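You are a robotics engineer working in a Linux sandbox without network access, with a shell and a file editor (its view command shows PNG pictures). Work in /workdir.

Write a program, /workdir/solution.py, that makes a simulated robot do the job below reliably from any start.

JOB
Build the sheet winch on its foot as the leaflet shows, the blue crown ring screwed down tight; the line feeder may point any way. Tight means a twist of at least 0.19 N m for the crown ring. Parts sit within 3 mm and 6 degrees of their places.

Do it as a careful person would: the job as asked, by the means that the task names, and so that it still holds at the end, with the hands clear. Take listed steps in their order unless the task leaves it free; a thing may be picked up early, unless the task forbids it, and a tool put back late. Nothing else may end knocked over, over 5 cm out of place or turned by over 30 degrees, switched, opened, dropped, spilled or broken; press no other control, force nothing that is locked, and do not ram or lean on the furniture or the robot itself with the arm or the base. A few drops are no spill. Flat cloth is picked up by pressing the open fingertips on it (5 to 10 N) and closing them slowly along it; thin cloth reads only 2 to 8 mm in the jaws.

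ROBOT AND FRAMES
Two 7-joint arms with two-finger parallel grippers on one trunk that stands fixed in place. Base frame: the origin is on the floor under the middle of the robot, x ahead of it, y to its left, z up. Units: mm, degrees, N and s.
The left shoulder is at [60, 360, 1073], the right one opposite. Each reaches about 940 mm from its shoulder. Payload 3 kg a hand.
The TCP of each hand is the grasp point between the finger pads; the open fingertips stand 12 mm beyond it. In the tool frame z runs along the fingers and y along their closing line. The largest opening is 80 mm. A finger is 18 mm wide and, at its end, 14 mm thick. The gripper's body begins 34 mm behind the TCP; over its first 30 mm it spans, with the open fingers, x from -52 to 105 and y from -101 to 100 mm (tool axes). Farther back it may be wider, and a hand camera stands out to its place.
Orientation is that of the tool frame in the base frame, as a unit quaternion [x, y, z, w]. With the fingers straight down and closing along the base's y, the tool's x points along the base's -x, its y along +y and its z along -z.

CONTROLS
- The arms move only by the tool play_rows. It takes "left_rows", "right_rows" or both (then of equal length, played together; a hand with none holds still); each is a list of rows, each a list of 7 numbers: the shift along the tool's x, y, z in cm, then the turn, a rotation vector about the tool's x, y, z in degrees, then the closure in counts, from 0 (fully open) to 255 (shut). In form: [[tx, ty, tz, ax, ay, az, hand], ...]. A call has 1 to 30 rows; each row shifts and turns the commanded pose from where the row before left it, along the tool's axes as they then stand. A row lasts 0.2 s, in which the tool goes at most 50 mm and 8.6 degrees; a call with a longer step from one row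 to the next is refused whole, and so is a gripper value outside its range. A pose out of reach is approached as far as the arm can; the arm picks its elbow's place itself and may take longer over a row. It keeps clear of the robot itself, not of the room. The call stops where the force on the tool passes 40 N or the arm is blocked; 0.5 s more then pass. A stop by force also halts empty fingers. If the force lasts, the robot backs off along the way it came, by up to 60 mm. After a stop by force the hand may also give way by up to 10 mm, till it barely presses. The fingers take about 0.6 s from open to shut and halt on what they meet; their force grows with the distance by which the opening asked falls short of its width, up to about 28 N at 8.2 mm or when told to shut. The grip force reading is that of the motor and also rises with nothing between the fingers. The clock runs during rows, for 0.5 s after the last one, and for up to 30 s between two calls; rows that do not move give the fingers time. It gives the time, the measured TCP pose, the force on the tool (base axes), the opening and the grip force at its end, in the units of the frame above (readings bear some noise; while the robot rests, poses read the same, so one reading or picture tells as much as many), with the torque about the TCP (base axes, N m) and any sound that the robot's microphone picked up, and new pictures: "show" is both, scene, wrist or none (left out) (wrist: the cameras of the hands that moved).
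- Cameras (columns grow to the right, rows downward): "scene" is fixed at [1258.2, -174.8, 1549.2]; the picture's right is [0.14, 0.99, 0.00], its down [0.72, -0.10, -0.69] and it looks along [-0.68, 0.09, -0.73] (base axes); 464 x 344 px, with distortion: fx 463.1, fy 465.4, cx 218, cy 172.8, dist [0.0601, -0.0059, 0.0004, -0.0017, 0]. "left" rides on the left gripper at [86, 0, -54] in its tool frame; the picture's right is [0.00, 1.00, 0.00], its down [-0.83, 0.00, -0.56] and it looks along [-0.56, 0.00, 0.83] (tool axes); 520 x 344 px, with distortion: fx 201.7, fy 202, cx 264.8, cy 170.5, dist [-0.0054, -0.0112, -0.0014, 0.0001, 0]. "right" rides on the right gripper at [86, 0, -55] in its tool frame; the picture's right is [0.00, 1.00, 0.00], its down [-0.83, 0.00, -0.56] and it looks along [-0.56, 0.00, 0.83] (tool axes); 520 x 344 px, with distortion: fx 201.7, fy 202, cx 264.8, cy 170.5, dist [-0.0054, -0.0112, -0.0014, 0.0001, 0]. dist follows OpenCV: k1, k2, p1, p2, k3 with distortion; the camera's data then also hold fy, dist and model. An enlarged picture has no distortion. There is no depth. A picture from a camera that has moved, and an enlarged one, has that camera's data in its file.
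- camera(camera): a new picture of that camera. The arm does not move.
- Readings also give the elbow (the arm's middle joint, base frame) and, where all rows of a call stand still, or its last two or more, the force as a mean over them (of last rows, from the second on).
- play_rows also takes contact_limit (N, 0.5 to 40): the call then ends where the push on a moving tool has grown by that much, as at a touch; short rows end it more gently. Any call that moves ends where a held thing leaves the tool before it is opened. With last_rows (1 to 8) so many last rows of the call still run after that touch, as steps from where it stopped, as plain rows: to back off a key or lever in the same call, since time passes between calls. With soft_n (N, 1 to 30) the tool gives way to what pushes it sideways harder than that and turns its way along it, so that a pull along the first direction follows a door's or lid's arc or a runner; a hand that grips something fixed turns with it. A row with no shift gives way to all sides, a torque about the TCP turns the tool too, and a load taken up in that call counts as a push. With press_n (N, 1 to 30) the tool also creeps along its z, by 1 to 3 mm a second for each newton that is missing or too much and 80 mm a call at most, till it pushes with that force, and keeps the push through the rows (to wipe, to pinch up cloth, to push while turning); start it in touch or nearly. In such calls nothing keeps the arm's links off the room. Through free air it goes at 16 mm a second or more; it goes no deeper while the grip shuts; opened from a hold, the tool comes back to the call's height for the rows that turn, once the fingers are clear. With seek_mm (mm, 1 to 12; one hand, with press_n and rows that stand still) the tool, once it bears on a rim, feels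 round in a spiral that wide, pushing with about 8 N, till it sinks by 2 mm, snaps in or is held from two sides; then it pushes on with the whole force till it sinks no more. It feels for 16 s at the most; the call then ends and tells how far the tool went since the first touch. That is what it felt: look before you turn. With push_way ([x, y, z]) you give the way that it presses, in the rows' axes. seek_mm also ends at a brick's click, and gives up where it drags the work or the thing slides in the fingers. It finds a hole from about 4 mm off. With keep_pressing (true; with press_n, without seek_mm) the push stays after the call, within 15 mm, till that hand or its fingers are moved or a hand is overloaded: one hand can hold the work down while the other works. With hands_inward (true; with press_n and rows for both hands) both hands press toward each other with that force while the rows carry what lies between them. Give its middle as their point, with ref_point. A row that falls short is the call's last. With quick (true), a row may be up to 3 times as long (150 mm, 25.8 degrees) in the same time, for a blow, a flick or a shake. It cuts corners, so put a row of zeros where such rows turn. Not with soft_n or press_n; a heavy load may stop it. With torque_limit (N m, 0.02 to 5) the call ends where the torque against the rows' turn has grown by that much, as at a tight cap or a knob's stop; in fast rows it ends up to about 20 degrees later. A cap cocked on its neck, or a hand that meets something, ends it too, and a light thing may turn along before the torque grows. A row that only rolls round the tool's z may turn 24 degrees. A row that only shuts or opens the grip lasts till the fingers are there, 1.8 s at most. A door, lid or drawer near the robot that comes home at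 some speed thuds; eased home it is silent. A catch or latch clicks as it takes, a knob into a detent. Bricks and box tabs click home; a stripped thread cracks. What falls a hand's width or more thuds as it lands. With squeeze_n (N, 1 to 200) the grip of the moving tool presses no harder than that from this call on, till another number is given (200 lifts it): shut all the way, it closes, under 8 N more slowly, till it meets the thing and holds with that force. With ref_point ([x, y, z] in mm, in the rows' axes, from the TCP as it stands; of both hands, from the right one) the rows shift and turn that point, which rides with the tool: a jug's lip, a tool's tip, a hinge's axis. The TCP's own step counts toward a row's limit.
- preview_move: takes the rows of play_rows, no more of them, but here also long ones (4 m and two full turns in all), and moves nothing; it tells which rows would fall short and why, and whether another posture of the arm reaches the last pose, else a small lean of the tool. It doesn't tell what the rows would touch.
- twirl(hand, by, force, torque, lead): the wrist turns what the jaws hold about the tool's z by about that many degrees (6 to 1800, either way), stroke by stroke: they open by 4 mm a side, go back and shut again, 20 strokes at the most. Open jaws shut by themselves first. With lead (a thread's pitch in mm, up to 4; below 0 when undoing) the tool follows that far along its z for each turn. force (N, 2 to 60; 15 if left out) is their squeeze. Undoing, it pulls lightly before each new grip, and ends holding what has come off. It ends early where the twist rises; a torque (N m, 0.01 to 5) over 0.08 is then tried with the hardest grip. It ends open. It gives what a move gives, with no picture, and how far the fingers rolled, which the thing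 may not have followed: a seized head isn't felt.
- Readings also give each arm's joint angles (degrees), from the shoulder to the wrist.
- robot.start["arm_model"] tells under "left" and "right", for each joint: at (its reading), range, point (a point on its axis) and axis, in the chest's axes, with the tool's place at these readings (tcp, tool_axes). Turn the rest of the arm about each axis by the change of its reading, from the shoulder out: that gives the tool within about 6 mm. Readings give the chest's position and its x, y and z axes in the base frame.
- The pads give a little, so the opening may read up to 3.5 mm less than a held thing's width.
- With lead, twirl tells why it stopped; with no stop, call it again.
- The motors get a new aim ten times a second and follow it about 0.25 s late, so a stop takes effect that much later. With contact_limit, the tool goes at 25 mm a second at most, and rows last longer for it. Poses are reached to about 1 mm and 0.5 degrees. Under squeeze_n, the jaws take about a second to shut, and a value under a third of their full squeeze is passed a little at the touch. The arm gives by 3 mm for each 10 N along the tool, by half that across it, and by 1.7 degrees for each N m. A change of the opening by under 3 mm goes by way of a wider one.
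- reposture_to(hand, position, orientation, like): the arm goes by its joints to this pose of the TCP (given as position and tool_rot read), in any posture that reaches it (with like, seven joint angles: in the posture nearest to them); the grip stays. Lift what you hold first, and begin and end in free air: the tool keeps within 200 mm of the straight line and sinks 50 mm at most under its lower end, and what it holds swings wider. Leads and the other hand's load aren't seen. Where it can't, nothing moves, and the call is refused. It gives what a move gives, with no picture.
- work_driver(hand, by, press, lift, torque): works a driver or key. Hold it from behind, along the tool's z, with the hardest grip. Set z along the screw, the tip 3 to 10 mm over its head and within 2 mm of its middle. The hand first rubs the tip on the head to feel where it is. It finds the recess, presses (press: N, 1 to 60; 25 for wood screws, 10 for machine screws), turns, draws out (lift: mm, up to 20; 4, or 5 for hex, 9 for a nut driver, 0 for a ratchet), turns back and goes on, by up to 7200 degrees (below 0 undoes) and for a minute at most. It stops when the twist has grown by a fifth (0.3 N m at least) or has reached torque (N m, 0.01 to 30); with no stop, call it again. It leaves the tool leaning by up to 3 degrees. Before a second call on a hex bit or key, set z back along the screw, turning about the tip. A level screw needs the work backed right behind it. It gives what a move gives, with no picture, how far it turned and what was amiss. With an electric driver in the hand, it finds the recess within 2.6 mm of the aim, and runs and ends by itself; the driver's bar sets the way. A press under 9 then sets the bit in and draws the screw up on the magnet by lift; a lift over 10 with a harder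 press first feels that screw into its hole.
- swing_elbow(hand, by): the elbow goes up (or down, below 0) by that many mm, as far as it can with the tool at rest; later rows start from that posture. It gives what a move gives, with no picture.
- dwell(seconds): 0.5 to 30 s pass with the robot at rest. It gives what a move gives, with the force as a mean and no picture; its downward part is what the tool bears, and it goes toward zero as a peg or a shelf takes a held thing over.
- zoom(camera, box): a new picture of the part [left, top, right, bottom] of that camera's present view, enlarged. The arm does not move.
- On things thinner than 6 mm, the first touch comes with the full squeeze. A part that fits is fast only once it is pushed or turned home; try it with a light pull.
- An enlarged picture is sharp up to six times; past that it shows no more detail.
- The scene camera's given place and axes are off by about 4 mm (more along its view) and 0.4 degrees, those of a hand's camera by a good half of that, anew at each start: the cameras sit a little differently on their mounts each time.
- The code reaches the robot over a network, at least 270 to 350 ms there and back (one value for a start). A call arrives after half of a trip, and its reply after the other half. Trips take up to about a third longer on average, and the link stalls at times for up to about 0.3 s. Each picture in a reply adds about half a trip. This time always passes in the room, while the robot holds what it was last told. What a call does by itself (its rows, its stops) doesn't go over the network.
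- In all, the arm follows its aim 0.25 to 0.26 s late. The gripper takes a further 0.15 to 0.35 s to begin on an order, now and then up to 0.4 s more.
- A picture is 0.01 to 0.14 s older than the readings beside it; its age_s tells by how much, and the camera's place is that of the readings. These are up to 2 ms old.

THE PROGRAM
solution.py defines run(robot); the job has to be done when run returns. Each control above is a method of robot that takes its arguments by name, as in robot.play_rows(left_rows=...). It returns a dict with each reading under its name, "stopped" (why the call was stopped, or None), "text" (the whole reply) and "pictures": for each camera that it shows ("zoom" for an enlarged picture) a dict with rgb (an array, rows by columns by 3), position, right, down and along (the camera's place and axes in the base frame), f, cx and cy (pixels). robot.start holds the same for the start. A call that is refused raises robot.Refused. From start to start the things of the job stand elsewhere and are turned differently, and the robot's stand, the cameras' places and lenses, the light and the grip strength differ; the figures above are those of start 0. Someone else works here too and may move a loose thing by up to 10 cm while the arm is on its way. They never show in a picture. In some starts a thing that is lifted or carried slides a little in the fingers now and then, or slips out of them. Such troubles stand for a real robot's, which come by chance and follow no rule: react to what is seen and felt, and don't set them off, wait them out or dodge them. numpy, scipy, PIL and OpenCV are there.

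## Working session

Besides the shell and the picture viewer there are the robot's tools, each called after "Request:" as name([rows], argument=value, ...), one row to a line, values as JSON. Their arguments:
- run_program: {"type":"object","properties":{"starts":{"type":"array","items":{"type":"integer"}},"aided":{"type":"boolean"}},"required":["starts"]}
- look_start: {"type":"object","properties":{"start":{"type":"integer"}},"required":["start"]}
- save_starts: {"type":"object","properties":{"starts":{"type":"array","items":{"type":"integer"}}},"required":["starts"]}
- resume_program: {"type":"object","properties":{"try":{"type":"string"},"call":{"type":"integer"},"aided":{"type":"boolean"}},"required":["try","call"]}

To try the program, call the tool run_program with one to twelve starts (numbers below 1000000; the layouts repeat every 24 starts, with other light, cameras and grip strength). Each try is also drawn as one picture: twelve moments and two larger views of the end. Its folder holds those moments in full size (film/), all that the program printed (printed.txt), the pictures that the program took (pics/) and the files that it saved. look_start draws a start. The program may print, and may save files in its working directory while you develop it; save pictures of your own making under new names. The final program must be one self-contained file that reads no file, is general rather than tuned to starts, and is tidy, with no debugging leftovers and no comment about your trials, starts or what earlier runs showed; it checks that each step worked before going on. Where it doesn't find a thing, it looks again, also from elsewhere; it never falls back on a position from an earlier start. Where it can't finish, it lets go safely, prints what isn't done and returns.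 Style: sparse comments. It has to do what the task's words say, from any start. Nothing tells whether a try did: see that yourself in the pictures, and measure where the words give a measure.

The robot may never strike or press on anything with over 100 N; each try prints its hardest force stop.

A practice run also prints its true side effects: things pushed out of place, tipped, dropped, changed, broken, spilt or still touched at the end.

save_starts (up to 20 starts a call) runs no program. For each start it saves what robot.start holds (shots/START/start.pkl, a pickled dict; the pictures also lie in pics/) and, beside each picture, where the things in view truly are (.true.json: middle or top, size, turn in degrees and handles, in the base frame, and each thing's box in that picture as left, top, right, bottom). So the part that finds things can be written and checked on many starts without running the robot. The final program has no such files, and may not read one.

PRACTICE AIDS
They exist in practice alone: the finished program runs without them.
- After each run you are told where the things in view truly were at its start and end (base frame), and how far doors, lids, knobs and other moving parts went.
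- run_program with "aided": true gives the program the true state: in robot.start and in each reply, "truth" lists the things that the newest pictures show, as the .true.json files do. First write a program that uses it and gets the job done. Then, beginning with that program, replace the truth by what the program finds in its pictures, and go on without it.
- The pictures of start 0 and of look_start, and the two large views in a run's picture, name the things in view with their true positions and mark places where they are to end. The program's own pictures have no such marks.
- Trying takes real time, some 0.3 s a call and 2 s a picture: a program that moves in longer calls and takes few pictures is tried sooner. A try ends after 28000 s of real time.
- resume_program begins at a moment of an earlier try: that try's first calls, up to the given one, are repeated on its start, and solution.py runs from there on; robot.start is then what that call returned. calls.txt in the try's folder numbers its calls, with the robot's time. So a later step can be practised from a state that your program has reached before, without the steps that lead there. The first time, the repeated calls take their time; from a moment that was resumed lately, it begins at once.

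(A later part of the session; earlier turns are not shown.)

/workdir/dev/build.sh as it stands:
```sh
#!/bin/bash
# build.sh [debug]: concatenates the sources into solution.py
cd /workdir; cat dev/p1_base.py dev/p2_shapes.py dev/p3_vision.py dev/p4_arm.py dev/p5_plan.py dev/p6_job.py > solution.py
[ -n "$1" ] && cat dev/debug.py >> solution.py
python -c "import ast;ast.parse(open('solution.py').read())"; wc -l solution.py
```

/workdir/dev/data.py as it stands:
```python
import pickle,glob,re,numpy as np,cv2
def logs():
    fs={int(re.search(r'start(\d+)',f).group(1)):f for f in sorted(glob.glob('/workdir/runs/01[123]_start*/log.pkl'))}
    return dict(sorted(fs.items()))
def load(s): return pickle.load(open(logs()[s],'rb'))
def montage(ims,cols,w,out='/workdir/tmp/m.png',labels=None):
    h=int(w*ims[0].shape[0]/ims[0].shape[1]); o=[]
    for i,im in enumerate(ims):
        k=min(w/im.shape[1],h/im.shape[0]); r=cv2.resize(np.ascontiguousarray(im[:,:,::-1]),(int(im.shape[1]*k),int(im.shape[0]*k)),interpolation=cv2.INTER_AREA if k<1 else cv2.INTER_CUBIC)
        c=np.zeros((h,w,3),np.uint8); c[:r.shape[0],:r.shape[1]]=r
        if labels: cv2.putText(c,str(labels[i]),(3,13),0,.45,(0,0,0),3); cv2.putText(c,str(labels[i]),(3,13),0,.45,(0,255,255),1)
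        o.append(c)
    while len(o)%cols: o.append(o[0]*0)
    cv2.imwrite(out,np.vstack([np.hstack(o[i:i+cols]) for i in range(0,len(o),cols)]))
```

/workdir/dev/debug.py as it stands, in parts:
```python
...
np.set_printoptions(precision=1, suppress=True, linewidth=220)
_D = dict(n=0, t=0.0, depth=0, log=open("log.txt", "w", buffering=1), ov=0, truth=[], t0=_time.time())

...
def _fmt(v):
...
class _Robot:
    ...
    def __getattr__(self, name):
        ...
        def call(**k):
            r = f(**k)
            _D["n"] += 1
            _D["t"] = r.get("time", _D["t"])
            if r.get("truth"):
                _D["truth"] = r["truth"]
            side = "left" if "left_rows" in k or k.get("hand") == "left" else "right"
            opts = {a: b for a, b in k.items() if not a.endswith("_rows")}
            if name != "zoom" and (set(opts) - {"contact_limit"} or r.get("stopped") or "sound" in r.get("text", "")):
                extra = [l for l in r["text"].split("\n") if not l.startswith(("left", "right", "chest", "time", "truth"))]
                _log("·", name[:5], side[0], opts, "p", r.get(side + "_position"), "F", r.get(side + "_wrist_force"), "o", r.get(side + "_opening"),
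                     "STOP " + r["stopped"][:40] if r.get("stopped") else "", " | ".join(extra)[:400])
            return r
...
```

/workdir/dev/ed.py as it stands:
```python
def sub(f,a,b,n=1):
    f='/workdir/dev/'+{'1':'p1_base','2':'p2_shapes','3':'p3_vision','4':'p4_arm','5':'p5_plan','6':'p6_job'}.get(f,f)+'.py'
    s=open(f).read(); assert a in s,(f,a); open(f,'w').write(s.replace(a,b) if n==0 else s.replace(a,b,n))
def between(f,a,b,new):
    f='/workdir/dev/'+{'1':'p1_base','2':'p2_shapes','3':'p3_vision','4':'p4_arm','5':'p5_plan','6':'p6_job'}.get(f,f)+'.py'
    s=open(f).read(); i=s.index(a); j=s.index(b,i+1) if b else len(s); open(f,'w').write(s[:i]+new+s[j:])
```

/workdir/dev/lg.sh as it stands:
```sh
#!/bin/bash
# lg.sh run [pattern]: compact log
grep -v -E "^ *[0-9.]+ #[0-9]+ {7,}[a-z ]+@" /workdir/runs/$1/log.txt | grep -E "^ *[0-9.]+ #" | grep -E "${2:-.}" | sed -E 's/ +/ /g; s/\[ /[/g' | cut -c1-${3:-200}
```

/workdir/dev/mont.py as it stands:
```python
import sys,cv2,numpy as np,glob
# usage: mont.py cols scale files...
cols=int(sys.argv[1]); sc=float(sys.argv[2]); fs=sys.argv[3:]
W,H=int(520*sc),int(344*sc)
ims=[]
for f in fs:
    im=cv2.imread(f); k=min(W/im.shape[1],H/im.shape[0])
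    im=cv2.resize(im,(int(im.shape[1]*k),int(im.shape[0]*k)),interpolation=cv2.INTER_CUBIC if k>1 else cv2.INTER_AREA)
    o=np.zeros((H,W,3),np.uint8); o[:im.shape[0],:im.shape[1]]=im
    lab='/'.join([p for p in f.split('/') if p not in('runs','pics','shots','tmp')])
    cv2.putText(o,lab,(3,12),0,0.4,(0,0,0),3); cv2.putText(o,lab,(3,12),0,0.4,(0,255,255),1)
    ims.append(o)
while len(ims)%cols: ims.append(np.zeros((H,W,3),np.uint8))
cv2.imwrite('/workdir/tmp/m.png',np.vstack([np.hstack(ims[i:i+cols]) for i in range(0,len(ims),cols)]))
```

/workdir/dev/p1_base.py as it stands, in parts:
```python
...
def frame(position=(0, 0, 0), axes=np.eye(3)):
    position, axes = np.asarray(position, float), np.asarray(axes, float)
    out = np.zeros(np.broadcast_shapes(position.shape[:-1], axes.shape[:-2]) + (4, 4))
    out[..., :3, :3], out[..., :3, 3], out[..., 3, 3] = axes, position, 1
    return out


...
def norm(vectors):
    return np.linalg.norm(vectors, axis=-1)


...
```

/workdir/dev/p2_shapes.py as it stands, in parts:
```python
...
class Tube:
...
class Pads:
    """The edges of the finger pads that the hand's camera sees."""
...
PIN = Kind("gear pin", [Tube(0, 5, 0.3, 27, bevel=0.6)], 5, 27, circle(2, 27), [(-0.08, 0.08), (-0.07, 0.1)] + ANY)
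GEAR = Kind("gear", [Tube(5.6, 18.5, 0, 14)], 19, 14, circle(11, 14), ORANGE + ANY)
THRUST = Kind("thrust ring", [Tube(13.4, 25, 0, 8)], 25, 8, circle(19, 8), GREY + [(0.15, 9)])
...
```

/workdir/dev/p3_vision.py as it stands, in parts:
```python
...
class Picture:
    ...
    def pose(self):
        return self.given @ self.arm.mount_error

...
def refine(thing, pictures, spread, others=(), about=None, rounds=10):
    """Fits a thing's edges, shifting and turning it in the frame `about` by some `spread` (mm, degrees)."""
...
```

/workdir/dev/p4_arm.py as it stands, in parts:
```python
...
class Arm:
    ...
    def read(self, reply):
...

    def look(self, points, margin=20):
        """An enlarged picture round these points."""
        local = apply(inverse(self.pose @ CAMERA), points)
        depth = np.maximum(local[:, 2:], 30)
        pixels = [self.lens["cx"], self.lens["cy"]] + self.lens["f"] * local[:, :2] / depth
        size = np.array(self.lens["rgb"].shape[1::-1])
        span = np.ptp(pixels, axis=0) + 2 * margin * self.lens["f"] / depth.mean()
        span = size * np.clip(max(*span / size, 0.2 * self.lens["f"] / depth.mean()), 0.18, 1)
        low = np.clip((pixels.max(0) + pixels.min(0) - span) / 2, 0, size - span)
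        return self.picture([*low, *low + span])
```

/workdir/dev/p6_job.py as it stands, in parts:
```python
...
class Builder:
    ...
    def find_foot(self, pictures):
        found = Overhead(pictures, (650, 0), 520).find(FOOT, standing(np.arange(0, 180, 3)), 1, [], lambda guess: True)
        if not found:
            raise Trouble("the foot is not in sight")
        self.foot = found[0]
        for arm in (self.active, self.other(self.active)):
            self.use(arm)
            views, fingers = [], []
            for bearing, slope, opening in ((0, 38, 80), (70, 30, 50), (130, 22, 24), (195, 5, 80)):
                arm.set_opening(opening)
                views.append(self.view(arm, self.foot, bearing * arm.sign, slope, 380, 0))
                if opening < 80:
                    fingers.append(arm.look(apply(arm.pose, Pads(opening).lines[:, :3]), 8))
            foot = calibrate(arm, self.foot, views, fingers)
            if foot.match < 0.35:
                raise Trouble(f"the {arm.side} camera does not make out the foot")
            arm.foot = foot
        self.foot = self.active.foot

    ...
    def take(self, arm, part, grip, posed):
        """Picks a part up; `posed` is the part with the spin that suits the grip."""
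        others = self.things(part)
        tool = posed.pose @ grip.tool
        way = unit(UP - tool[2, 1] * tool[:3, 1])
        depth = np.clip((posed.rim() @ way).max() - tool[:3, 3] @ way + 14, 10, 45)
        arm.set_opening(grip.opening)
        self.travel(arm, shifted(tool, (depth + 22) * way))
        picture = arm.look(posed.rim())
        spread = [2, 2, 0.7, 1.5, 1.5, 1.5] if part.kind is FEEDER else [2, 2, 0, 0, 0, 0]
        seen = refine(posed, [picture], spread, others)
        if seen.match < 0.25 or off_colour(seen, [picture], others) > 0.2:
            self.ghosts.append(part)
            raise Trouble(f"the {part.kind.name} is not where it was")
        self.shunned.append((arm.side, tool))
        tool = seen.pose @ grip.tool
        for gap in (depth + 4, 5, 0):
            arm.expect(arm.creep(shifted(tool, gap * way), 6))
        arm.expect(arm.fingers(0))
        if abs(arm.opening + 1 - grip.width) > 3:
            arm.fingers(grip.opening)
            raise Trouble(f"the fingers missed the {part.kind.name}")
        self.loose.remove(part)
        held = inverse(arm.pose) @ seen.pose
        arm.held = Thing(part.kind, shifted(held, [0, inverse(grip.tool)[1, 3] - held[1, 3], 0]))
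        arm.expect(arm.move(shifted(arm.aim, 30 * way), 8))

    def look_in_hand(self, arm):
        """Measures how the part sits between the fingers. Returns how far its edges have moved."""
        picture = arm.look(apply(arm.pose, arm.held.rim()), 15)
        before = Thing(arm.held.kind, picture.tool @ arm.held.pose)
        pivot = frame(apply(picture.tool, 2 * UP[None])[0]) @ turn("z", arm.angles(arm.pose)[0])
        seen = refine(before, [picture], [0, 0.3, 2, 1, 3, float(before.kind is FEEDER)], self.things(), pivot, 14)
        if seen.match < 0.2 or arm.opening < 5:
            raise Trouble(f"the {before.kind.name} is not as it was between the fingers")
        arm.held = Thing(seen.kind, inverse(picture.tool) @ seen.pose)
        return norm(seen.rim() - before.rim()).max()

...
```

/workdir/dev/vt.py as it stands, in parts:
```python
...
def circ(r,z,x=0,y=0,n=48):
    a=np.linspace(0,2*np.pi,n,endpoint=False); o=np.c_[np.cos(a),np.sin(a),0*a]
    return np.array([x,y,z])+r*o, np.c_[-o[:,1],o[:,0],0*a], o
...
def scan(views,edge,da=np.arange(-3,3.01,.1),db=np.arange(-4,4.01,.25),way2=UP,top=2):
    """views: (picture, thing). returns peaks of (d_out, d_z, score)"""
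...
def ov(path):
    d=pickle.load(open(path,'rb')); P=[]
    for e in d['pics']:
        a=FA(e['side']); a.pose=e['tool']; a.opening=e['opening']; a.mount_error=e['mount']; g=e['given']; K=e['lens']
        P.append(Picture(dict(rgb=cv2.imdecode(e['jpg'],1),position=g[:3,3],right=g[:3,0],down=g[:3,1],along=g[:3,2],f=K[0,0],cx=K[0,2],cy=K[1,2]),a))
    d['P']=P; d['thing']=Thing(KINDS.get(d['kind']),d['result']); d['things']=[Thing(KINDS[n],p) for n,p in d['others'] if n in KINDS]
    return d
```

Request:
run_program(starts=[4,2], aided=true)

```text
start 4: the program ran to its end; ended at 213 s after 101 calls; force stops 0; side effects: wn gear1 is still touched; picture: runs/016_start4/film.png
truly, at the start (base frame, mm): gear pin middle [408.0, 48.0, 738.0], turned 178.0 degrees; winch gear middle [329.0, 90.0, 732.0], turned -40.0 degrees; roller cage middle [427.0, -29.0, 736.0], turned -172.0 degrees; gear pin middle [481.0, -12.0, 738.0], turned 117.0 degrees; winch gear middle [436.0, -125.0, 732.0], turned -100.0 degrees; roller cage middle [457.0, 174.0, 736.0], turned 97.0 degrees; thrust ring middle [543.0, 208.0, 729.0], turned 177.0 degrees; bearing spacer middle [467.0, 51.0, 730.0], turned 119.0 degrees; winch drum middle [812.0, 133.0, 765.0], turned -19.0 degrees; tailing jaw middle [791.0, -123.0, 739.0], turned 4.0 degrees; line feeder middle [643.0, 215.0, 730.0], turned -89.0 degrees; drive shaft middle [614.0, -109.0, 799.0], turned 0.0 degrees; crown ring middle [828.0, -22.0, 734.0], turned 11.0 degrees; leaflet middle [676.0, 367.0, 858.0], turned -2.0 degrees; winch parts block middle [604.0, -109.0, 748.0], turned 0.0 degrees
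truly, at the end (base frame, mm): gear pin middle [647.0, 50.0, 750.0], turned -134.0 degrees; winch gear middle [329.0, 90.0, 732.0], turned -40.0 degrees; roller cage middle [427.0, -29.0, 736.0], turned -172.0 degrees; gear pin middle [573.0, 50.0, 750.0], turned 56.0 degrees; winch gear middle [572.0, 49.0, 786.0], turned 32.0 degrees; roller cage middle [457.0, 174.0, 736.0], turned 97.0 degrees; thrust ring middle [543.0, 208.0, 729.0], turned 177.0 degrees; bearing spacer middle [467.0, 51.0, 730.0], turned 119.0 degrees; winch drum middle [812.0, 133.0, 765.0], turned -19.0 degrees; tailing jaw middle [791.0, -123.0, 739.0], turned 4.0 degrees; line feeder middle [643.0, 215.0, 730.0], turned -89.0 degrees; drive shaft middle [614.0, -109.0, 799.0], turned 0.0 degrees; crown ring middle [828.0, -22.0, 734.0], turned 11.0 degrees; winch parts block middle [604.0, -109.0, 748.0], turned 0.0 degrees; leaflet middle [676.0, 367.0, 858.0], turned -2.0 degrees; pump housing middle [985.0, 2.0, 753.0], turned 0.0 degrees
, spare):
       ~~~~~~~~~~~~~~~~~^^^^^
  File "solution.py", line 1200, in g
    r = f(self, *a, **k)
  File "solution.py", line 1006, in look_in_hand
    raise Trouble(f"the {before.kind.name} is not as it was between the fingers")
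<run_path>.Trouble: the gear is not as it was between the fingers

built 2 t 212.8

start 2: the program ran to its end; ended at 237 s after 108 calls; force stops 0; side effects: none; picture: runs/016_start2/film.png
truly, at the start (base frame, mm): gear pin middle [729.0, -44.0, 738.0], turned -132.0 degrees; winch gear middle [448.0, 65.0, 732.0], turned 173.0 degrees; roller cage middle [365.0, -25.0, 736.0], turned -167.0 degrees; gear pin middle [595.0, -69.0, 738.0], turned 73.0 degrees; winch gear middle [404.0, 235.0, 732.0], turned 92.0 degrees; roller cage middle [444.0, -23.0, 736.0], turned -59.0 degrees; thrust ring middle [488.0, 183.0, 729.0], turned -139.0 degrees; bearing spacer middle [322.0, 229.0, 730.0], turned 58.0 degrees; winch drum middle [797.0, 138.0, 765.0], turned -55.0 degrees; tailing jaw middle [828.0, -31.0, 739.0], turned -29.0 degrees; line feeder middle [339.0, -107.0, 730.0], turned -79.0 degrees; drive shaft middle [620.0, -110.0, 799.0], turned 0.0 degrees; crown ring middle [847.0, -132.0, 734.0], turned 78.0 degrees; leaflet middle [658.0, 374.0, 858.0], turned -1.0 degrees; winch parts block middle [610.0, -110.0, 748.0], turned 0.0 degrees
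truly, at the end (base frame, mm): gear pin middle [647.0, 50.0, 750.0], turned 50.0 degrees; winch gear middle [448.0, 65.0, 732.0], turned 173.0 degrees; roller cage middle [365.0, -25.0, 736.0], turned -167.0 degrees; gear pin middle [573.0, 50.0, 750.0], turned 121.0 degrees; winch gear middle [572.0, 50.0, 754.0], turned -66.0 degrees; roller cage middle [444.0, -23.0, 736.0], turned -59.0 degrees; thrust ring middle [488.0, 183.0, 729.0], turned -139.0 degrees; bearing spacer middle [322.0, 229.0, 730.0], turned 58.0 degrees; winch drum middle [797.0, 138.0, 765.0], turned -55.0 degrees; tailing jaw middle [828.0, -31.0, 739.0], turned -29.0 degrees; line feeder middle [339.0, -107.0, 730.0], turned -79.0 degrees; drive shaft middle [620.0, -110.0, 799.0], turned 0.0 degrees; crown ring middle [847.0, -132.0, 734.0], turned 78.0 degrees; winch parts block middle [610.0, -110.0, 748.0], turned 0.0 degrees; leaflet middle [658.0, 374.0, 858.0], turned -1.0 degrees; pump housing middle [985.0, 2.0, 753.0], turned 0.0 degrees
elf.expect(self.move(pose))
    ~~~~~~~~~~~^^^^^^^^^^^^^^^^^
  File "solution.py", line 658, in expect
    raise Trouble(f"the {self.side} arm stopped: {stopped}")
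<run_path>.Trouble: the left arm stopped: stopped in row 2 (left hand): the arm was blocked; the commanded pose is now the measured one

built 3 t 236.8
```

```bash
cd /workdir && dev/lg.sh 016_start4 "cal|~|STOP|fingers|take" 170; echo; dev/lg.sh 016_start2 "cal|~|STOP|fingers|take" 170; grep -A30 Traceback runs/016_start2/log.txt | grep -E "line|self\.|arm\." | tail -12; python dev/mont.py 4 0.75 runs/016_start4/ov00[12378].jpg runs/016_start2/ov00[789].jpg
```

```text
 60.4 #34 cal left foot@[609.6 50.6 725. ] tilt0 m0.64 [-0.8 1.9 -0.7] [-1.4 1.1 -0.3] [0.63, 0.64]
 86.9 #45 cal right foot@[608.9 49.6 725. ] tilt0 m0.69 [-0.5 1.9 -2.1] [-0.3 2. -0.6] [0.65, 0.58]
 86.9 #45 > take right, gear pin@[480.5 -11.7 725. ] tilt0 m0.55, grip(w10), gear pin@[480.5 -11.7 725. ] tilt0 m0.00
 113.8 #48 ~ ov001 gear pin@[480.5 -13.4 725. ] tilt0 m0.51 moved [-0.1 -1.7 0. ]
 120.4 #52 fingers 0 -> 9.2 [477.1 -14.4 750.8][-168. -0. 10.] F [-0.1 0.5 -0.1]
 129.1 #57 ~ ov002 gear pin@[570.8 47.6 759.9] tilt4 m0.42 moved [-1.1 1.1 -1.1]
 134.0 #60 · play_ r {'contact_limit': 8} p [569.4, 53.6, 763.0] F [0.0, 0.6, 0.0] o 9.2 STOP stopped in row 4 (right hand): the force stopped in row 4 (right hand): the 
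 136.2 #61 fingers 20.2 -> 19.9 [569.1 52.3 762.9][132. 0. 14.] F [-0.1 0.3 -0.1]
 142.1 #65 ~ ov003 gear pin@[572.2 49.5 736.5] tilt0 m0.55 moved [0.3 0.1 -0.5]
 150.4 #67 > take left, gear pin@[407.2 48.3 725. ] tilt0 m0.52, grip(w10), gear pin@[407.2 48.3 725. ] tilt0 m0.00
 156.2 #70 ~ ov004 gear pin@[407. 48.5 725. ] tilt0 m0.45 moved [-0.2 0.2 0. ]
 162.5 #74 fingers 0 -> 9.1 [410.9 49.4 751.2][0. -0. 10.] F [-0.1 0.2 -0.1]
 170.9 #79 ~ ov005 gear pin@[648. 54. 761.3] tilt4 m0.40 moved [1.2 1.2 0.9]
 175.7 #82 · play_ l {'contact_limit': 8} p [649.6, 53.6, 762.8] F [0.0, -0.5, 0.5] o 9.1 STOP stopped in row 4 (left hand): the force stopped in row 4 (left hand): the f
 177.1 #83 fingers 20.1 -> 19.9 [649.1 54.4 762.8][48. -0. 14.] F [0.2 -0.4 -0.1]
 183.2 #87 ~ ov006 gear pin@[646.8 50.6 737.3] tilt0 m0.64 moved [0.2 -0. 0.3]
 190.3 #89 > take right, gear@[435.4 -126. 725. ] tilt0 m0.51, grip(w37), gear@[435.4 -126. 725. ] tilt0 m0.00
 195.9 #92 ~ ov007 gear@[435.4 -126.3 725. ] tilt0 m0.28 moved [0. -0.4 0. ]
 202.4 #96 fingers 0 -> 37.1 [438.6 -126. 740.5][-0. 0. 10.] F [-0.1 0.2 0.1]
 212.8 #101 ~ ov008 gear@[571.9 47.5 778.8] tilt4 m0.20 moved [0.6 -0.6 0. ]
 212.8 #101 !! look_in_hand Trouble('the gear is not as it was between the fingers')
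 212.8 #101 !! put Trouble('the gear is not as it was between the fingers')
 212.8 #101 !! carry Trouble('the gear is not as it was between the fingers')
 212.8 #101 !! fit Trouble('the gear is not as it was between the fingers')
 212.8 #101 Traceback (most recent call last):

 62.2 #33 cal left foot@[609.6 49.9 725. ] tilt0 m0.63 [0. -0.4 1.4] [-1.5 0.4 -0.4] [0.61, 0.61]
 89.8 #44 cal right foot@[610.5 50.1 725. ] tilt0 m0.67 [-1.7 -0.6 -2.1] [-1.8 -0. -0.2] [0.59, 0.6]
 89.8 #44 > take right, gear pin@[594.7 -68.6 725. ] tilt0 m0.47, grip(w10), gear pin@[594.7 -68.6 725. ] tilt0 m0.00
 117.1 #47 ~ ov001 gear pin@[595.7 -68.7 725. ] tilt0 m0.44 moved [0.9 -0.2 0. ]
 124.0 #51 fingers 0 -> 9.0 [596.2 -66.3 751.8][84. 0. 10.] F [0.4 -0.1 0. ]
 132.7 #56 ~ ov002 gear pin@[574.1 48.4 761. ] tilt2 m0.44 moved [-0.6 0.5 -0.2]
 139.2 #60 fingers 20.0 -> 20.1 [571.3 52.3 761.8][132. 1. 13.] F [-0.2 -0.2 1.4]
 145.4 #64 ~ ov003 gear pin@[574.1 50.3 737.2] tilt0 m0.54 moved [0.6 0.2 0.2]
 145.4 #64 > take right, gear pin@[728.6 -43.8 725. ] tilt0 m0.46, grip(w10), gear pin@[728.6 -43.8 725. ] tilt0 m0.00
 150.9 #67 ~ ov004 gear pin@[729.5 -42.9 725. ] tilt0 m0.51 moved [0.9 0.9 0. ]
 158.0 #71 fingers 0 -> 9.0 [727.7 -40.9 750.4][132. -0. 10.] F [-0.1 -0.1 0.1]
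 170.1 #76 ~ ov005 gear pin@[650. 47.1 759.5] tilt8 m0.55 moved [2.7 -2.1 -0.1]
 174.8 #79 · play_ r {'contact_limit': 8} p [648.5, 48.5, 771.3] F [0.3, -0.1, 0.7] o 9.0 STOP stopped in row 3 (right hand): the force stopped in row 3 (right hand): the
 180.9 #80 · play_ r {'press_n': 9, 'seek_mm': 4, 'push_way': [-0.3101132185736902, 0.031926156752786414, 0.950163413408906]} p [651.0, 46.0, 762.0] F [0.8, -1.3, 1.1] o 
 182.4 #81 fingers 20.0 -> 20.2 [651.8 46.1 762.1][-48. 1. 19.] F [-0.1 0.1 0.2]
 188.9 #85 ~ ov006 gear pin@[647.6 50.4 737.2] tilt0 m0.50 moved [0.1 0.3 0.2]
 196.3 #87 > take left, gear@[404.9 235.1 725. ] tilt0 m0.57, grip(w37), gear@[404.9 235.1 725. ] tilt0 m0.00
 202.0 #90 ~ ov007 gear@[403.7 235.1 725. ] tilt0 m0.26 moved [-1.2 -0. 0. ]
 209.7 #94 fingers 0 -> 36.9 [406.2 235.9 741.3][12. -0. 10.] F [-0.1 0.1 0. ]
 221.0 #99 ~ ov008 gear@[569.9 49.2 780.9] tilt3 m0.25 moved [0.6 0.5 0.4]
 226.6 #102 · play_ l {'contact_limit': 8} p [570.3, 48.2, 763.0] F [0.1, 0.6, -0.1] o 36.5 STOP stopped in row 5 (left hand): the force stopped in row 5 (left hand): the
 228.3 #103 fingers 47.9 -> 47.5 [570.2 48.5 763.1][-143. -1. 7.] F [0.1 -0.1 -0. ]
 234.2 #107 ~ ov009 gear@[572.4 50.4 748.5] tilt0 m0.26 moved [-0.2 0.5 1.5]
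 236.8 #108 · play_ l {} p [617.8, 94.6, 929.7] F [-0.6, -0.4, 0.2] o 47.5 STOP stopped in row 2 (left hand): the arm wa the left upper arm leant on something, up to 20 N
 236.8 #108 Traceback (most recent call last):
    part = self.carry(part, lambda arm: self.goal(arm, step))
  File "solution.py", line 1200, in g
  File "solution.py", line 1083, in carry
    self.use(arm)
  File "solution.py", line 858, in use
    self.park(self.other(arm))
  File "solution.py", line 854, in park
    arm.go(raised(arm.aim, 1080))
  File "solution.py", line 651, in go
    self.expect(self.move(pose))
  File "solution.py", line 658, in expect
    raise Trouble(f"the {self.side} arm stopped: {stopped}")
```

View /workdir/tmp/m.png

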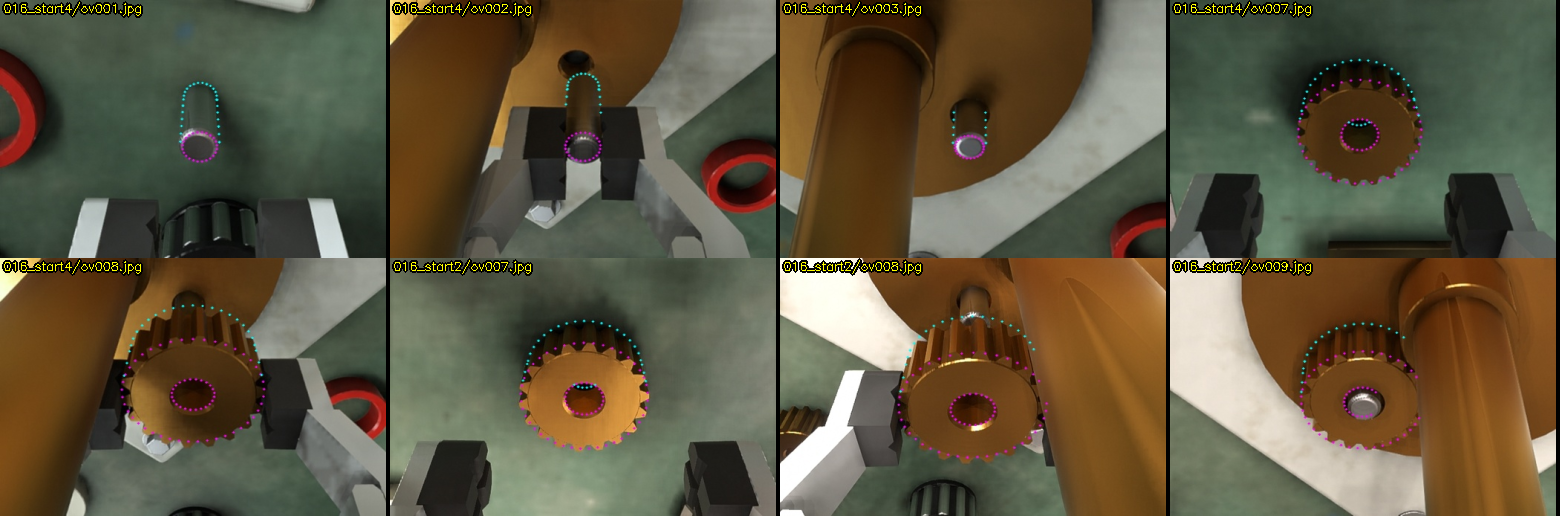

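```bash
cd /workdir && ls runs/016_start2/film; tail -8 runs/016_start2/calls.txt; python - <<'EOF'
import cv2,glob
fs=sorted(glob.glob('runs/016_start2/film/*')); im=cv2.imread('runs/016_start2/film.png'); print(im.shape)
EOF
python dev/mont.py 3 1 $(ls runs/016_start2/film/* | tail -3)
```

```text
00_0s.png
01_14s.png
02_30s.png
03_55s.png
04_73s.png
05_87s.png
06_122s.png
07_139s.png
08_158s.png
09_192s.png
10_219s.png
11_237s.png
101 224.4 s play_rows
102 226.6 s play_rows
103 228.3 s play_rows
104 230.0 s play_rows
105 232.1 s play_rows
106 234.2 s play_rows
107 234.6 s zoom
108 236.8 s play_rows
(1000, 1280, 3)
```

View /workdir/tmp/m.png

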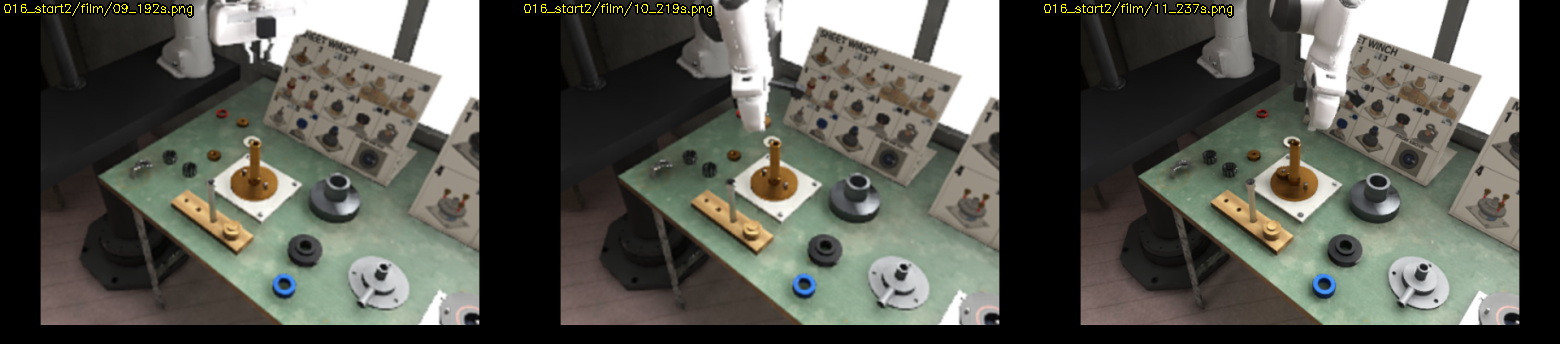

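```bash
cd /workdir && cat > solution.py <<'EOF'
import cv2
def run(robot):
    s=robot.start
    print({k:v for k,v in s.items() if k.startswith('left') or k=='stopped'})
    for c in ('scene',):
        r=robot.camera(camera=c); cv2.imwrite('x_%s.png'%c,r['pictures'][c]['rgb'][:,:,::-1])
EOF
```

```text
(no output)
```

Request:
resume_program(try="016_start2", call=108)

```text
start 2: the program ran to its end; ended at 240 s after 1 calls; force stops 0; side effects: none; picture: runs/017_start2/film.png
truly, at the start (base frame, mm): gear pin middle [729.0, -44.0, 738.0], turned -132.0 degrees; winch gear middle [448.0, 65.0, 732.0], turned 173.0 degrees; roller cage middle [365.0, -25.0, 736.0], turned -167.0 degrees; gear pin middle [595.0, -69.0, 738.0], turned 73.0 degrees; winch gear middle [404.0, 235.0, 732.0], turned 92.0 degrees; roller cage middle [444.0, -23.0, 736.0], turned -59.0 degrees; thrust ring middle [488.0, 183.0, 729.0], turned -139.0 degrees; bearing spacer middle [322.0, 229.0, 730.0], turned 58.0 degrees; winch drum middle [797.0, 138.0, 765.0], turned -55.0 degrees; tailing jaw middle [828.0, -31.0, 739.0], turned -29.0 degrees; line feeder middle [339.0, -107.0, 730.0], turned -79.0 degrees; drive shaft middle [620.0, -110.0, 799.0], turned 0.0 degrees; crown ring middle [847.0, -132.0, 734.0], turned 78.0 degrees; leaflet middle [658.0, 374.0, 858.0], turned -1.0 degrees; winch parts block middle [610.0, -110.0, 748.0], turned 0.0 degrees
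truly, at the end (base frame, mm): gear pin middle [647.0, 50.0, 750.0], turned 56.0 degrees; winch gear middle [448.0, 65.0, 732.0], turned 173.0 degrees; roller cage middle [365.0, -25.0, 736.0], turned -167.0 degrees; gear pin middle [573.0, 50.0, 750.0], turned 122.0 degrees; winch gear middle [573.0, 49.0, 754.0], turned -66.0 degrees; roller cage middle [444.0, -23.0, 736.0], turned -59.0 degrees; thrust ring middle [488.0, 183.0, 729.0], turned -139.0 degrees; bearing spacer middle [322.0, 229.0, 730.0], turned 58.0 degrees; winch drum middle [797.0, 138.0, 765.0], turned -55.0 degrees; tailing jaw middle [828.0, -31.0, 739.0], turned -29.0 degrees; line feeder middle [339.0, -107.0, 730.0], turned -79.0 degrees; drive shaft middle [620.0, -110.0, 799.0], turned 0.0 degrees; crown ring middle [847.0, -132.0, 734.0], turned 78.0 degrees; leaflet middle [658.0, 374.0, 858.0], turned -1.0 degrees; winch parts block middle [610.0, -110.0, 748.0], turned 0.0 degrees
{'stopped': None, 'left_position': [617.4, 95.6, 1080.8], 'left_tool_rot': [0.919, 0.381, -0.096, 0.042], 'left_wrist_force': [-0.6, -0.5, -1.0], 'left_torque': [-0.04, 0.0, 0.04], 'left_opening': 47.8, 'left_grasp_force': 0.0, 'left_joint angles': [-37.3, 34.7, 73.8, 97.4, -22.1, 75.1, -94.7], 'left_elbow': [265.1, 414.0, 1321.3], "left joints allow a turn about the tool's z of": [130.0, -230.0]}
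```

```bash
cd /workdir && cat > dev/t24.py <<'EOF'
exec(open('/workdir/dev/vt.py').read())
def small(p,k):
    import copy
    q=copy.copy(p); q.fields={}; q.rgb=cv2.resize(p.rgb,None,fx=k,fy=k,interpolation=cv2.INTER_AREA); q.lens=p.lens.copy(); q.lens[:2]*=k; q.lens[:2,2]+=(k-1)/2; return q
D=[ov('runs/%s.pkl'%n) for n in ('016_start4/ov007','016_start2/ov007','016_start4/ov008','016_start2/ov008','016_start2/ov009')]
for sc in (5,2.5,1.7):
    V=[]
    for d in D:
        p=d['P'][0]; s=p.lens[0,0]/norm(d['thing'].place-p.pose[:3,3]); V.append((small(p,min(1,sc/s)),d['thing']))
    print(sc,'outer',scan(V[:2],circ(17.5,14),np.arange(-3,3,.1),np.arange(-1,1,.25),top=3),' || bore',scan(V[:2],circ(5.6,14),np.arange(-2,2,.1),np.arange(-1,1,.25),top=2))
    print('   ',[round(refine(t,[p],[1,1,0,0,0,0]).match,2) for p,t in V])
EOF
python dev/t24.py
```

```text
5 outer +1.40 +0.50 (0.25) | -1.10 +0.75 (0.24) | -1.70 +0.75 (0.17)  || bore -0.20 +0.25 (0.64) | +0.70 +0.75 (0.33)
    [0.28, 0.26, 0.2, 0.25, 0.25]
2.5 outer +1.40 +0.50 (0.27) | -1.10 +0.75 (0.18) | -2.80 -1.00 (0.05)  || bore -0.20 +0.25 (0.68)
    [0.33, 0.33, 0.25, 0.26, 0.3]
1.7 outer +1.40 +0.50 (0.32) | -0.90 +0.75 (0.18)  || bore -0.20 +0.00 (0.67)
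    [0.4, 0.41, 0.3, 0.29, 0.35]
```

```bash
cd /workdir && python - <<'EOF'
import sys; sys.path.insert(0,'/workdir/dev')
from ed import *
sub('2','[Tube(5.6, 18.5, 0, 14)]','[Tube(5.4, 18.8, 0, 14.3), Tube(5.4, 6.3, 0, 14.3)]')
sub('4','''    def look(self, points, margin=20):
        """An enlarged picture round these points."""''','''    def look(self, points, margin=20, detail=2.6):
        """An enlarged picture round these points, with at most `detail` pixels to the millimetre."""''')
sub('4','0.2 * self.lens["f"] / depth.mean())','self.lens["f"] / depth.mean() / detail)')
sub('6','Pads(opening).lines[:, :3]), 8))','Pads(opening).lines[:, :3]), 8, 6))')
sub('6','seen.match < 0.2 or arm.opening < 5','seen.match < 0.1 or arm.opening < 5')
sub('6','seen.match < 0.25 or off_colour','seen.match < 0.15 or off_colour')
sub('debug','''            opts = {a: b''','''            if side + "_elbow" in r and name != "zoom":
                T = frame(r[side + "_position"], Rotation.from_quat(r[side + "_tool_rot"]).as_matrix())
                sh = np.array([60, 360 if side == "left" else -360, 0]); w = (T[:3, 3] - 230 * T[:3, 2] - sh)[:2]; e = (np.array(r[side + "_elbow"]) - sh)[:2]
                print("%6.1f #%d" % (_D["t"], _D["n"]), side[0], _fmt(T), np.array(r[side + "_joint angles"]).round(), np.array(r[side + "_elbow"]).round(),
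                      "off %.0f" % ((w[0] * e[1] - w[1] * e[0]) / norm(w)), file=_D["jl"])
            opts = {a: b''')
sub('debug','ov=0, truth','jl=open("joints.txt", "w", buffering=1), ov=0, truth')
EOF
bash dev/build.sh debug
```

```text
1288 solution.py
```

Request:
run_program(starts=[4,2], aided=true)

```text
start 4: the program ran to its end; ended at 628 s after 321 calls; force stops 0; side effects: none; picture: runs/018_start4/film.png
truly, at the start (base frame, mm): gear pin middle [408.0, 48.0, 738.0], turned 178.0 degrees; winch gear middle [329.0, 90.0, 732.0], turned -40.0 degrees; roller cage middle [427.0, -29.0, 736.0], turned -172.0 degrees; gear pin middle [481.0, -12.0, 738.0], turned 117.0 degrees; winch gear middle [436.0, -125.0, 732.0], turned -100.0 degrees; roller cage middle [457.0, 174.0, 736.0], turned 97.0 degrees; thrust ring middle [543.0, 208.0, 729.0], turned 177.0 degrees; bearing spacer middle [467.0, 51.0, 730.0], turned 119.0 degrees; winch drum middle [812.0, 133.0, 765.0], turned -19.0 degrees; tailing jaw middle [791.0, -123.0, 739.0], turned 4.0 degrees; line feeder middle [643.0, 215.0, 730.0], turned -89.0 degrees; drive shaft middle [614.0, -109.0, 799.0], turned 0.0 degrees; crown ring middle [828.0, -22.0, 734.0], turned 11.0 degrees; leaflet middle [676.0, 367.0, 858.0], turned -2.0 degrees; winch parts block middle [604.0, -109.0, 748.0], turned 0.0 degrees
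truly, at the end (base frame, mm): gear pin middle [647.0, 50.0, 750.0], turned -134.0 degrees; roller cage middle [610.0, 51.0, 817.0], turned -174.0 degrees; gear pin middle [573.0, 51.0, 751.0], turned 57.0 degrees; winch gear middle [647.0, 50.0, 754.0], turned -53.0 degrees; roller cage middle [610.0, 50.0, 785.0], turned 97.0 degrees; thrust ring middle [610.0, 51.0, 770.0], turned 177.0 degrees; bearing spacer middle [610.0, 50.0, 801.0], turned 119.0 degrees; winch drum middle [611.0, 50.0, 789.0], turned -31.0 degrees; tailing jaw middle [610.0, 51.0, 842.0], turned 4.0 degrees; line feeder middle [603.0, 38.0, 849.0], turned -120.0 degrees; drive shaft middle [609.0, 50.0, 817.0], turned 36.0 degrees; crown ring middle [610.0, 50.0, 879.0], turned 23.0 degrees; winch parts block middle [604.0, -109.0, 748.0], turned 0.0 degrees; leaflet middle [676.0, 367.0, 858.0], turned -2.0 degrees
lf.park(self.other(arm))
    ~~~~~~~~~^^^^^^^^^^^^^^^^^
  File "solution.py", line 854, in park
    arm.go(raised(arm.aim, 1080))
    ~~~~~~^^^^^^^^^^^^^^^^^^^^^^^
  File "solution.py", line 654, in go
    raise Trouble(f"the {self.side} arm fell short")
<run_path>.Trouble: the right arm fell short

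built 13 t 627.4

start 2: the program ran to its end; ended at 266 s after 121 calls; force stops 0; side effects: wn gear0 is still touched; picture: runs/018_start2/film.png
truly, at the start (base frame, mm): gear pin middle [729.0, -44.0, 738.0], turned -132.0 degrees; winch gear middle [448.0, 65.0, 732.0], turned 173.0 degrees; roller cage middle [365.0, -25.0, 736.0], turned -167.0 degrees; gear pin middle [595.0, -69.0, 738.0], turned 73.0 degrees; winch gear middle [404.0, 235.0, 732.0], turned 92.0 degrees; roller cage middle [444.0, -23.0, 736.0], turned -59.0 degrees; thrust ring middle [488.0, 183.0, 729.0], turned -139.0 degrees; bearing spacer middle [322.0, 229.0, 730.0], turned 58.0 degrees; winch drum middle [797.0, 138.0, 765.0], turned -55.0 degrees; tailing jaw middle [828.0, -31.0, 739.0], turned -29.0 degrees; line feeder middle [339.0, -107.0, 730.0], turned -79.0 degrees; drive shaft middle [620.0, -110.0, 799.0], turned 0.0 degrees; crown ring middle [847.0, -132.0, 734.0], turned 78.0 degrees; leaflet middle [658.0, 374.0, 858.0], turned -1.0 degrees; winch parts block middle [610.0, -110.0, 748.0], turned 0.0 degrees
truly, at the end (base frame, mm): gear pin middle [573.0, 50.0, 750.0], turned -158.0 degrees; winch gear middle [449.0, 65.0, 763.0], turned 173.0 degrees; roller cage middle [365.0, -25.0, 736.0], turned -167.0 degrees; gear pin middle [647.0, 50.0, 750.0], turned 37.0 degrees; winch gear middle [572.0, 50.0, 754.0], turned -99.0 degrees; roller cage middle [444.0, -23.0, 736.0], turned -59.0 degrees; thrust ring middle [488.0, 183.0, 729.0], turned -139.0 degrees; bearing spacer middle [322.0, 229.0, 730.0], turned 58.0 degrees; winch drum middle [797.0, 138.0, 765.0], turned -55.0 degrees; tailing jaw middle [828.0, -31.0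, 739.0], turned -29.0 degrees; line feeder middle [339.0, -107.0, 730.0], turned -79.0 degrees; drive shaft middle [620.0, -110.0, 799.0], turned 0.0 degrees; crown ring middle [847.0, -132.0, 734.0], turned 78.0 degrees; winch parts block middle [610.0, -110.0, 748.0], turned 0.0 degrees; leaflet middle [658.0, 374.0, 858.0], turned -1.0 degrees
 goal_for(arm))
           ~~~~~~~~^^^^^^^^^^^^^^^^^^^^
  File "solution.py", line 1205, in g
    r = f(self, *a, **k)
  File "solution.py", line 1033, in put
    raise Trouble(f"the {kind.name} cannot reach its place as it is held")
<run_path>.Trouble: the gear cannot reach its place as it is held

built 3 t 266.3
```

```bash
cd /workdir && dev/lg.sh 018_start4 "~|STOP|fingers 0|end" 130 | sed -E 's/play_ //; s/\{.contact_limit.: /{/; s/STOP stopped in/STOP/' | cut -d' ' -f4- ; tail -22 runs/018_start4/joints.txt
```

```text
~ ov001 gear pin@[480.6 -13.4 725. ] tilt0 m0.53 moved [0.1 -1.7 0. ]
fingers 0 -> 9.0 [477.2 -13.7 750.2][-168. -0. 10.] F [-0. 0. 0.1]
~ ov002 gear pin@[571. 47.8 760. ] tilt3 m0.56 moved [-0.8 1.1 -0.5]
· r {8} p [569.9, 53.6, 762.0] F [-0.1, -0.3, 0.4] o 9.0 STOP row 4 (right hand): the
~ ov003 gear pin@[572.2 49.4 736.7] tilt0 m0.52 moved [0.3 -0.2 -0.3]
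~ ov004 gear pin@[406.9 48.3 725. ] tilt0 m0.49 moved [-0.2 -0.1 0. ]
fingers 0 -> 8.9 [409.7 48.9 750.7][0. 0. 10.] F [0. 0. -0.]
~ ov005 gear pin@[648.3 52.1 763. ] tilt5 m0.33 moved [1.2 1.5 0.7]
· l {8} p [649.2, 52.9, 762.4] F [-0.2, -0.7, 1.7] o 8.8 STOP row 4 (left hand): the 
~ ov006 gear pin@[646.5 50.4 737. ] tilt0 m0.65 moved [0.1 -0.3 -0. ]
~ ov007 gear@[327.8 88.4 725. ] tilt0 m0.42 moved [-0.1 -0.9 0. ]
fingers 0 -> 36.9 [331.3 88.3 740.6][0. -0. 10.] F [0. 0. 0.]
~ ov008 gear@[571.6 50.9 780.5] tilt4 m0.40 moved [1.2 0. -0.1]
· r {8} p [570.7, 53.3, 764.3] F [-4.8, 0.7, 2.7] o 36.9 STOP row 5 (right hand): th
~ ov009 gear@[572.2 49.7 747.9] tilt0 m0.37 moved [0.3 0.2 0.9]
~ ov010 gear@[436.2 -125.3 725. ] tilt0 m0.43 moved [1. 0.3 0. ]
fingers 0 -> 37.0 [439. -126.3 740.3][0. -0. 10.] F [-0.2 -0.2 0.1]
~ ov011 gear@[646.7 53.1 781. ] tilt0 m0.38 moved [0.3 0.1 0.2]
~ ov012 gear@[646.8 50.2 747. ] tilt0 m0.35 moved [0.3 -0.4 0. ]
~ ov013 thrust ring@[543.3 208.5 725. ] tilt0 m0.74 moved [1.1 0.4 0. ]
fingers 0 -> 48.1 [543.8 209.8 739.8][48. -0. 10.] F [-0.1 0.1 -0.1]
~ ov014 thrust ring@[611.5 53.1 891.6] tilt1 m0.54 moved [-0.2 -0.3 1. ]
~ ov015 thrust ring@[610. 50.9 765.8] tilt0 m0.69 moved [0.6 0.2 -0.2]
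~ ov016 roller cage@[457.4 175.1 725. ] tilt0 m0.55 moved [1. 0.8 0. ]
fingers 0 -> 38.8 [458.6 176. 744.1][48. -0. 10.] F [-0.1 0. 0.2]
~ ov017 roller cage@[610.1 52.9 888.8] tilt1 m0.47 moved [0.2 0.2 -0.2]
~ ov018 roller cage@[609.7 50.6 774.1] tilt0 m0.57 moved [0.2 -0. 0.1]
~ ov019 bearing spacer@[467.7 51. 725. ] tilt0 m0.73 moved [1.3 0.2 0. ]
fingers 0 -> 35.4 [469.3 51.3 740.2][48. 0. 10.] F [-0. -0.1 0.2]
~ ov020 bearing spacer@[609.1 52.4 889. ] tilt1 m0.60 moved [0.3 0.2 -0. ]
~ ov021 bearing spacer@[609.7 50.2 796.3] tilt0 m0.60 moved [0.3 -0.5 0.3]
~ ov022 roller cage@[427.7 -28.2 725. ] tilt0 m0.58 moved [1.4 0.9 0. ]
fingers 0 -> 38.8 [428.1 -26.1 744.2][48. 0. 10.] F [-0.5 0.1 0.1]
~ ov023 roller cage@[609.2 53.8 890.6] tilt1 m0.46 moved [-0.4 0.5 0.2]
~ ov024 roller cage@[610.2 49.9 806.1] tilt0 m0.52 moved [0.7 -0.7 0.1]
~ ov025 drum@[812.5 133.5 725. ] tilt0 m0.61 moved [1. 0.5 0. ]
fingers 0 -> 56.0 [810.9 139.2 795.6][108. 0. 50.] F [-0.2 -0.1 -0. ]
~ ov026 drum@[610.7 52.5 889.6] tilt1 m0.54 moved [0.1 -0.3 0. ]
~ ov027 drum@[608.7 51.2 748.8] tilt0 m0.41 moved [-0.7 0.5 -0.2]
~ ov028 tailing jaw@[790.9 -123.5 725. ] tilt0 m0.52 moved [0.8 -0.7 0. ]
fingers 0 -> 42.7 [787.5 -123.1 758.5][12. -0. -15.] F [0.1 -0.1 0.1]
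~ ov029 tailing jaw@[610.4 49.6 889.3] tilt0 m0.50 moved [0.1 -0.1 0.5]
~ ov030 tailing jaw@[608.9 50.1 828.4] tilt0 m0.59 moved [0. 0.4 -0.6]
~ ov031 line feeder@[642.3 229.7 733.3] tilt18 m0.61 moved [-0. 0. -0.1]
~ ov032 line feeder@[642.4 232.4 741.1] tilt159 m0.54 moved [0.1 0.1 0.1]
~ ov033 line feeder@[642.8 229.6 733.3] tilt19 m0.62 moved [0.5 -0.1 -0.1]
fingers 0 -> 40.4 [641.8 233.1 748. ][74. 6. 9.] F [-0.1 -0.2 -0.1]
~ ov034 line feeder@[609.3 53.3 889.4] tilt0 m0.55 moved [-0.3 0.4 0.6]
· l {8} p [608.3, 48.5, 871.8] F [-0.3, 1.0, 0.4] o 40.4 STOP row 6 (left hand): the
~ ov035 line feeder@[609.9 49.9 856.6] tilt0 m0.57 moved [0.5 -0.7 0.6]
~ ov036 drive shaft@[614.1 -108.6 729. ] tilt0 m0.57 moved [1.5 0.1 0. ]
fingers 0 -> 20.8 [615.3 -109.3 870.3][24. 0. 10.] F [0.1 0.3 0.1]
~ ov037 drive shaft@[607. 53.5 889.3] tilt1 m0.49 moved [-1.9 0.5 0.9]
· l {8} p [609.6, 50.2, 888.1] F [1.2, 0.4, -2.2] o 20.8 STOP row 30 (left hand): th
~ ov038 drive shaft@[610.2 50.5 747. ] tilt0 m0.70 moved [0.7 -0.2 0. ]
~ ov039 crown ring@[827. -22.2 725. ] tilt0 m0.70 moved [0.4 -0.3 0. ]
fingers 0 -> 46.9 [824.4 -22.3 744.1][168. 0. 30.] F [0. -0.1 0. ]
~ ov040 crown ring@[608.5 46.9 887.3] tilt3 m0.61 moved [-0.4 -0.2 -0.8]
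~ ov041 crown ring@[609.5 49.6 870.2] tilt0 m0.65 moved [0.5 -0. 0.2]
end; real 877 s, cpu 59 s
 579.9 #296 l [608.8  49.7 888.4][61.  1.  9.] [-93. -64. 104. 104.  75.  77.  48.] [ 154.   71. 1191.] off -218
 581.5 #297 l [609.4  49.7 928.4][61.  1.  9.] [-92. -61. 101. 104.  72.  79.  50.] [ 152.   79. 1214.] off -212
 584.0 #298 l [562.4   4.9 933.9][ 45.  -0. -12.] [-75. -69.  96. 109.  63.  70.  47.] [  62.   54. 1178.] off -234
 587.2 #300 l [ 564.6    6.8 1079.7][ 45.  -0. -12.] [-75. -63.  84. 101.  53.  83.  48.] [  69.   71. 1225.] off -218
 590.8 #301 l [ 340.8  349.8 1290. ][0. 0. 0.] [-43. -53.  23. 125.  19. 105. -24.] [ -70.  196. 1325.] off -168
 597.2 #302 r [823.3 -23.7 896.7][168.  -0.  29.] [  -7.   76.   66.   63.  -95.   65. -108.] [ 382. -324. 1121.] off -124
 599.2 #303 r [822.5 -24.2 776.6][168.  -0.  29.] [  -3.   86.   61.   56.  -99.   57. -106.] [ 383. -302. 1057.] off -105
 601.5 #305 r [824.6 -20.2 759.6][168.  -0.  30.] [  -1.   88.   60.   52.  -99.   56. -107.] [ 378. -292. 1045.] off -95
 602.9 #306 r [823.3 -19.5 749.4][168.   0.  30.] [  -0.   89.   59.   52. -100.   54. -106.] [ 376. -290. 1037.] off -93
 604.1 #307 r [824.9 -21.5 744.6][168.   0.  30.] [   0.   89.   59.   50. -100.   54. -106.] [ 375. -285. 1034.] off -88
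 606.2 #308 r [825.  -21.5 744.4][168.   0.  30.] [   0.   89.   59.   50. -100.   54. -106.] [ 375. -285. 1034.] off -87
 607.8 #309 r [824.3 -22.5 774.3][168.   0.  30.] [  -2.   85.   59.   55.  -98.   56. -105.] [ 384. -301. 1058.] off -106
 610.2 #310 r [827.8 -21.7 947.9][168.   0.  30.] [  -6.   71.   66.   62.  -90.   66. -110.] [ 375. -320. 1145.] off -117
 612.6 #311 r [607.8  48.4 948.9][180.   0.  29.] [-21.  56.  75. 107. -91.  64. -91.] [ 340. -382. 1233.] off -208
 614.2 #312 r [607.2  48.1 907.5][180.   0.  29.] [-19.  58.  70. 107. -94.  61. -88.] [ 353. -375. 1222.] off -211
 616.0 #314 r [607.   50.  902.1][180.   2.  31.] [-19.  58.  70. 108. -99.  60. -85.] [ 355. -380. 1217.] off -217
 617.2 #315 r [606.6  50.8 895.3][180.   1.  32.] [-18.  58.  69. 108. -99.  60. -84.] [ 353. -375. 1216.] off -213
 618.5 #316 r [607.1  50.  889.8][180.   2.  32.] [ -18.   59.   69.  108. -100.   59.  -84.] [ 355. -376. 1214.] off -215
 620.3 #317 r [607.   49.9 889.8][180.   2.  32.] [ -18.   59.   69.  108. -100.   59.  -84.] [ 355. -376. 1214.] off -215
 621.9 #318 r [607.7  49.7 928.9][180.   2.  32.] [-20.  55.  72. 108. -95.  60. -87.] [ 344. -380. 1230.] off -210
 624.5 #319 r [674.7  48.2 993.8][-180.    0.  -13.] [   4.   70.   74.   47.  -55.  101. -130.] [ 359. -258. 1156.] off -69
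 627.4 #321 r [ 673.8   47.9 1058. ][180.  -0. -13.] [  17.   68.   69.   25.  -53.  111. -137.] [ 330. -199. 1158.] off -4
```

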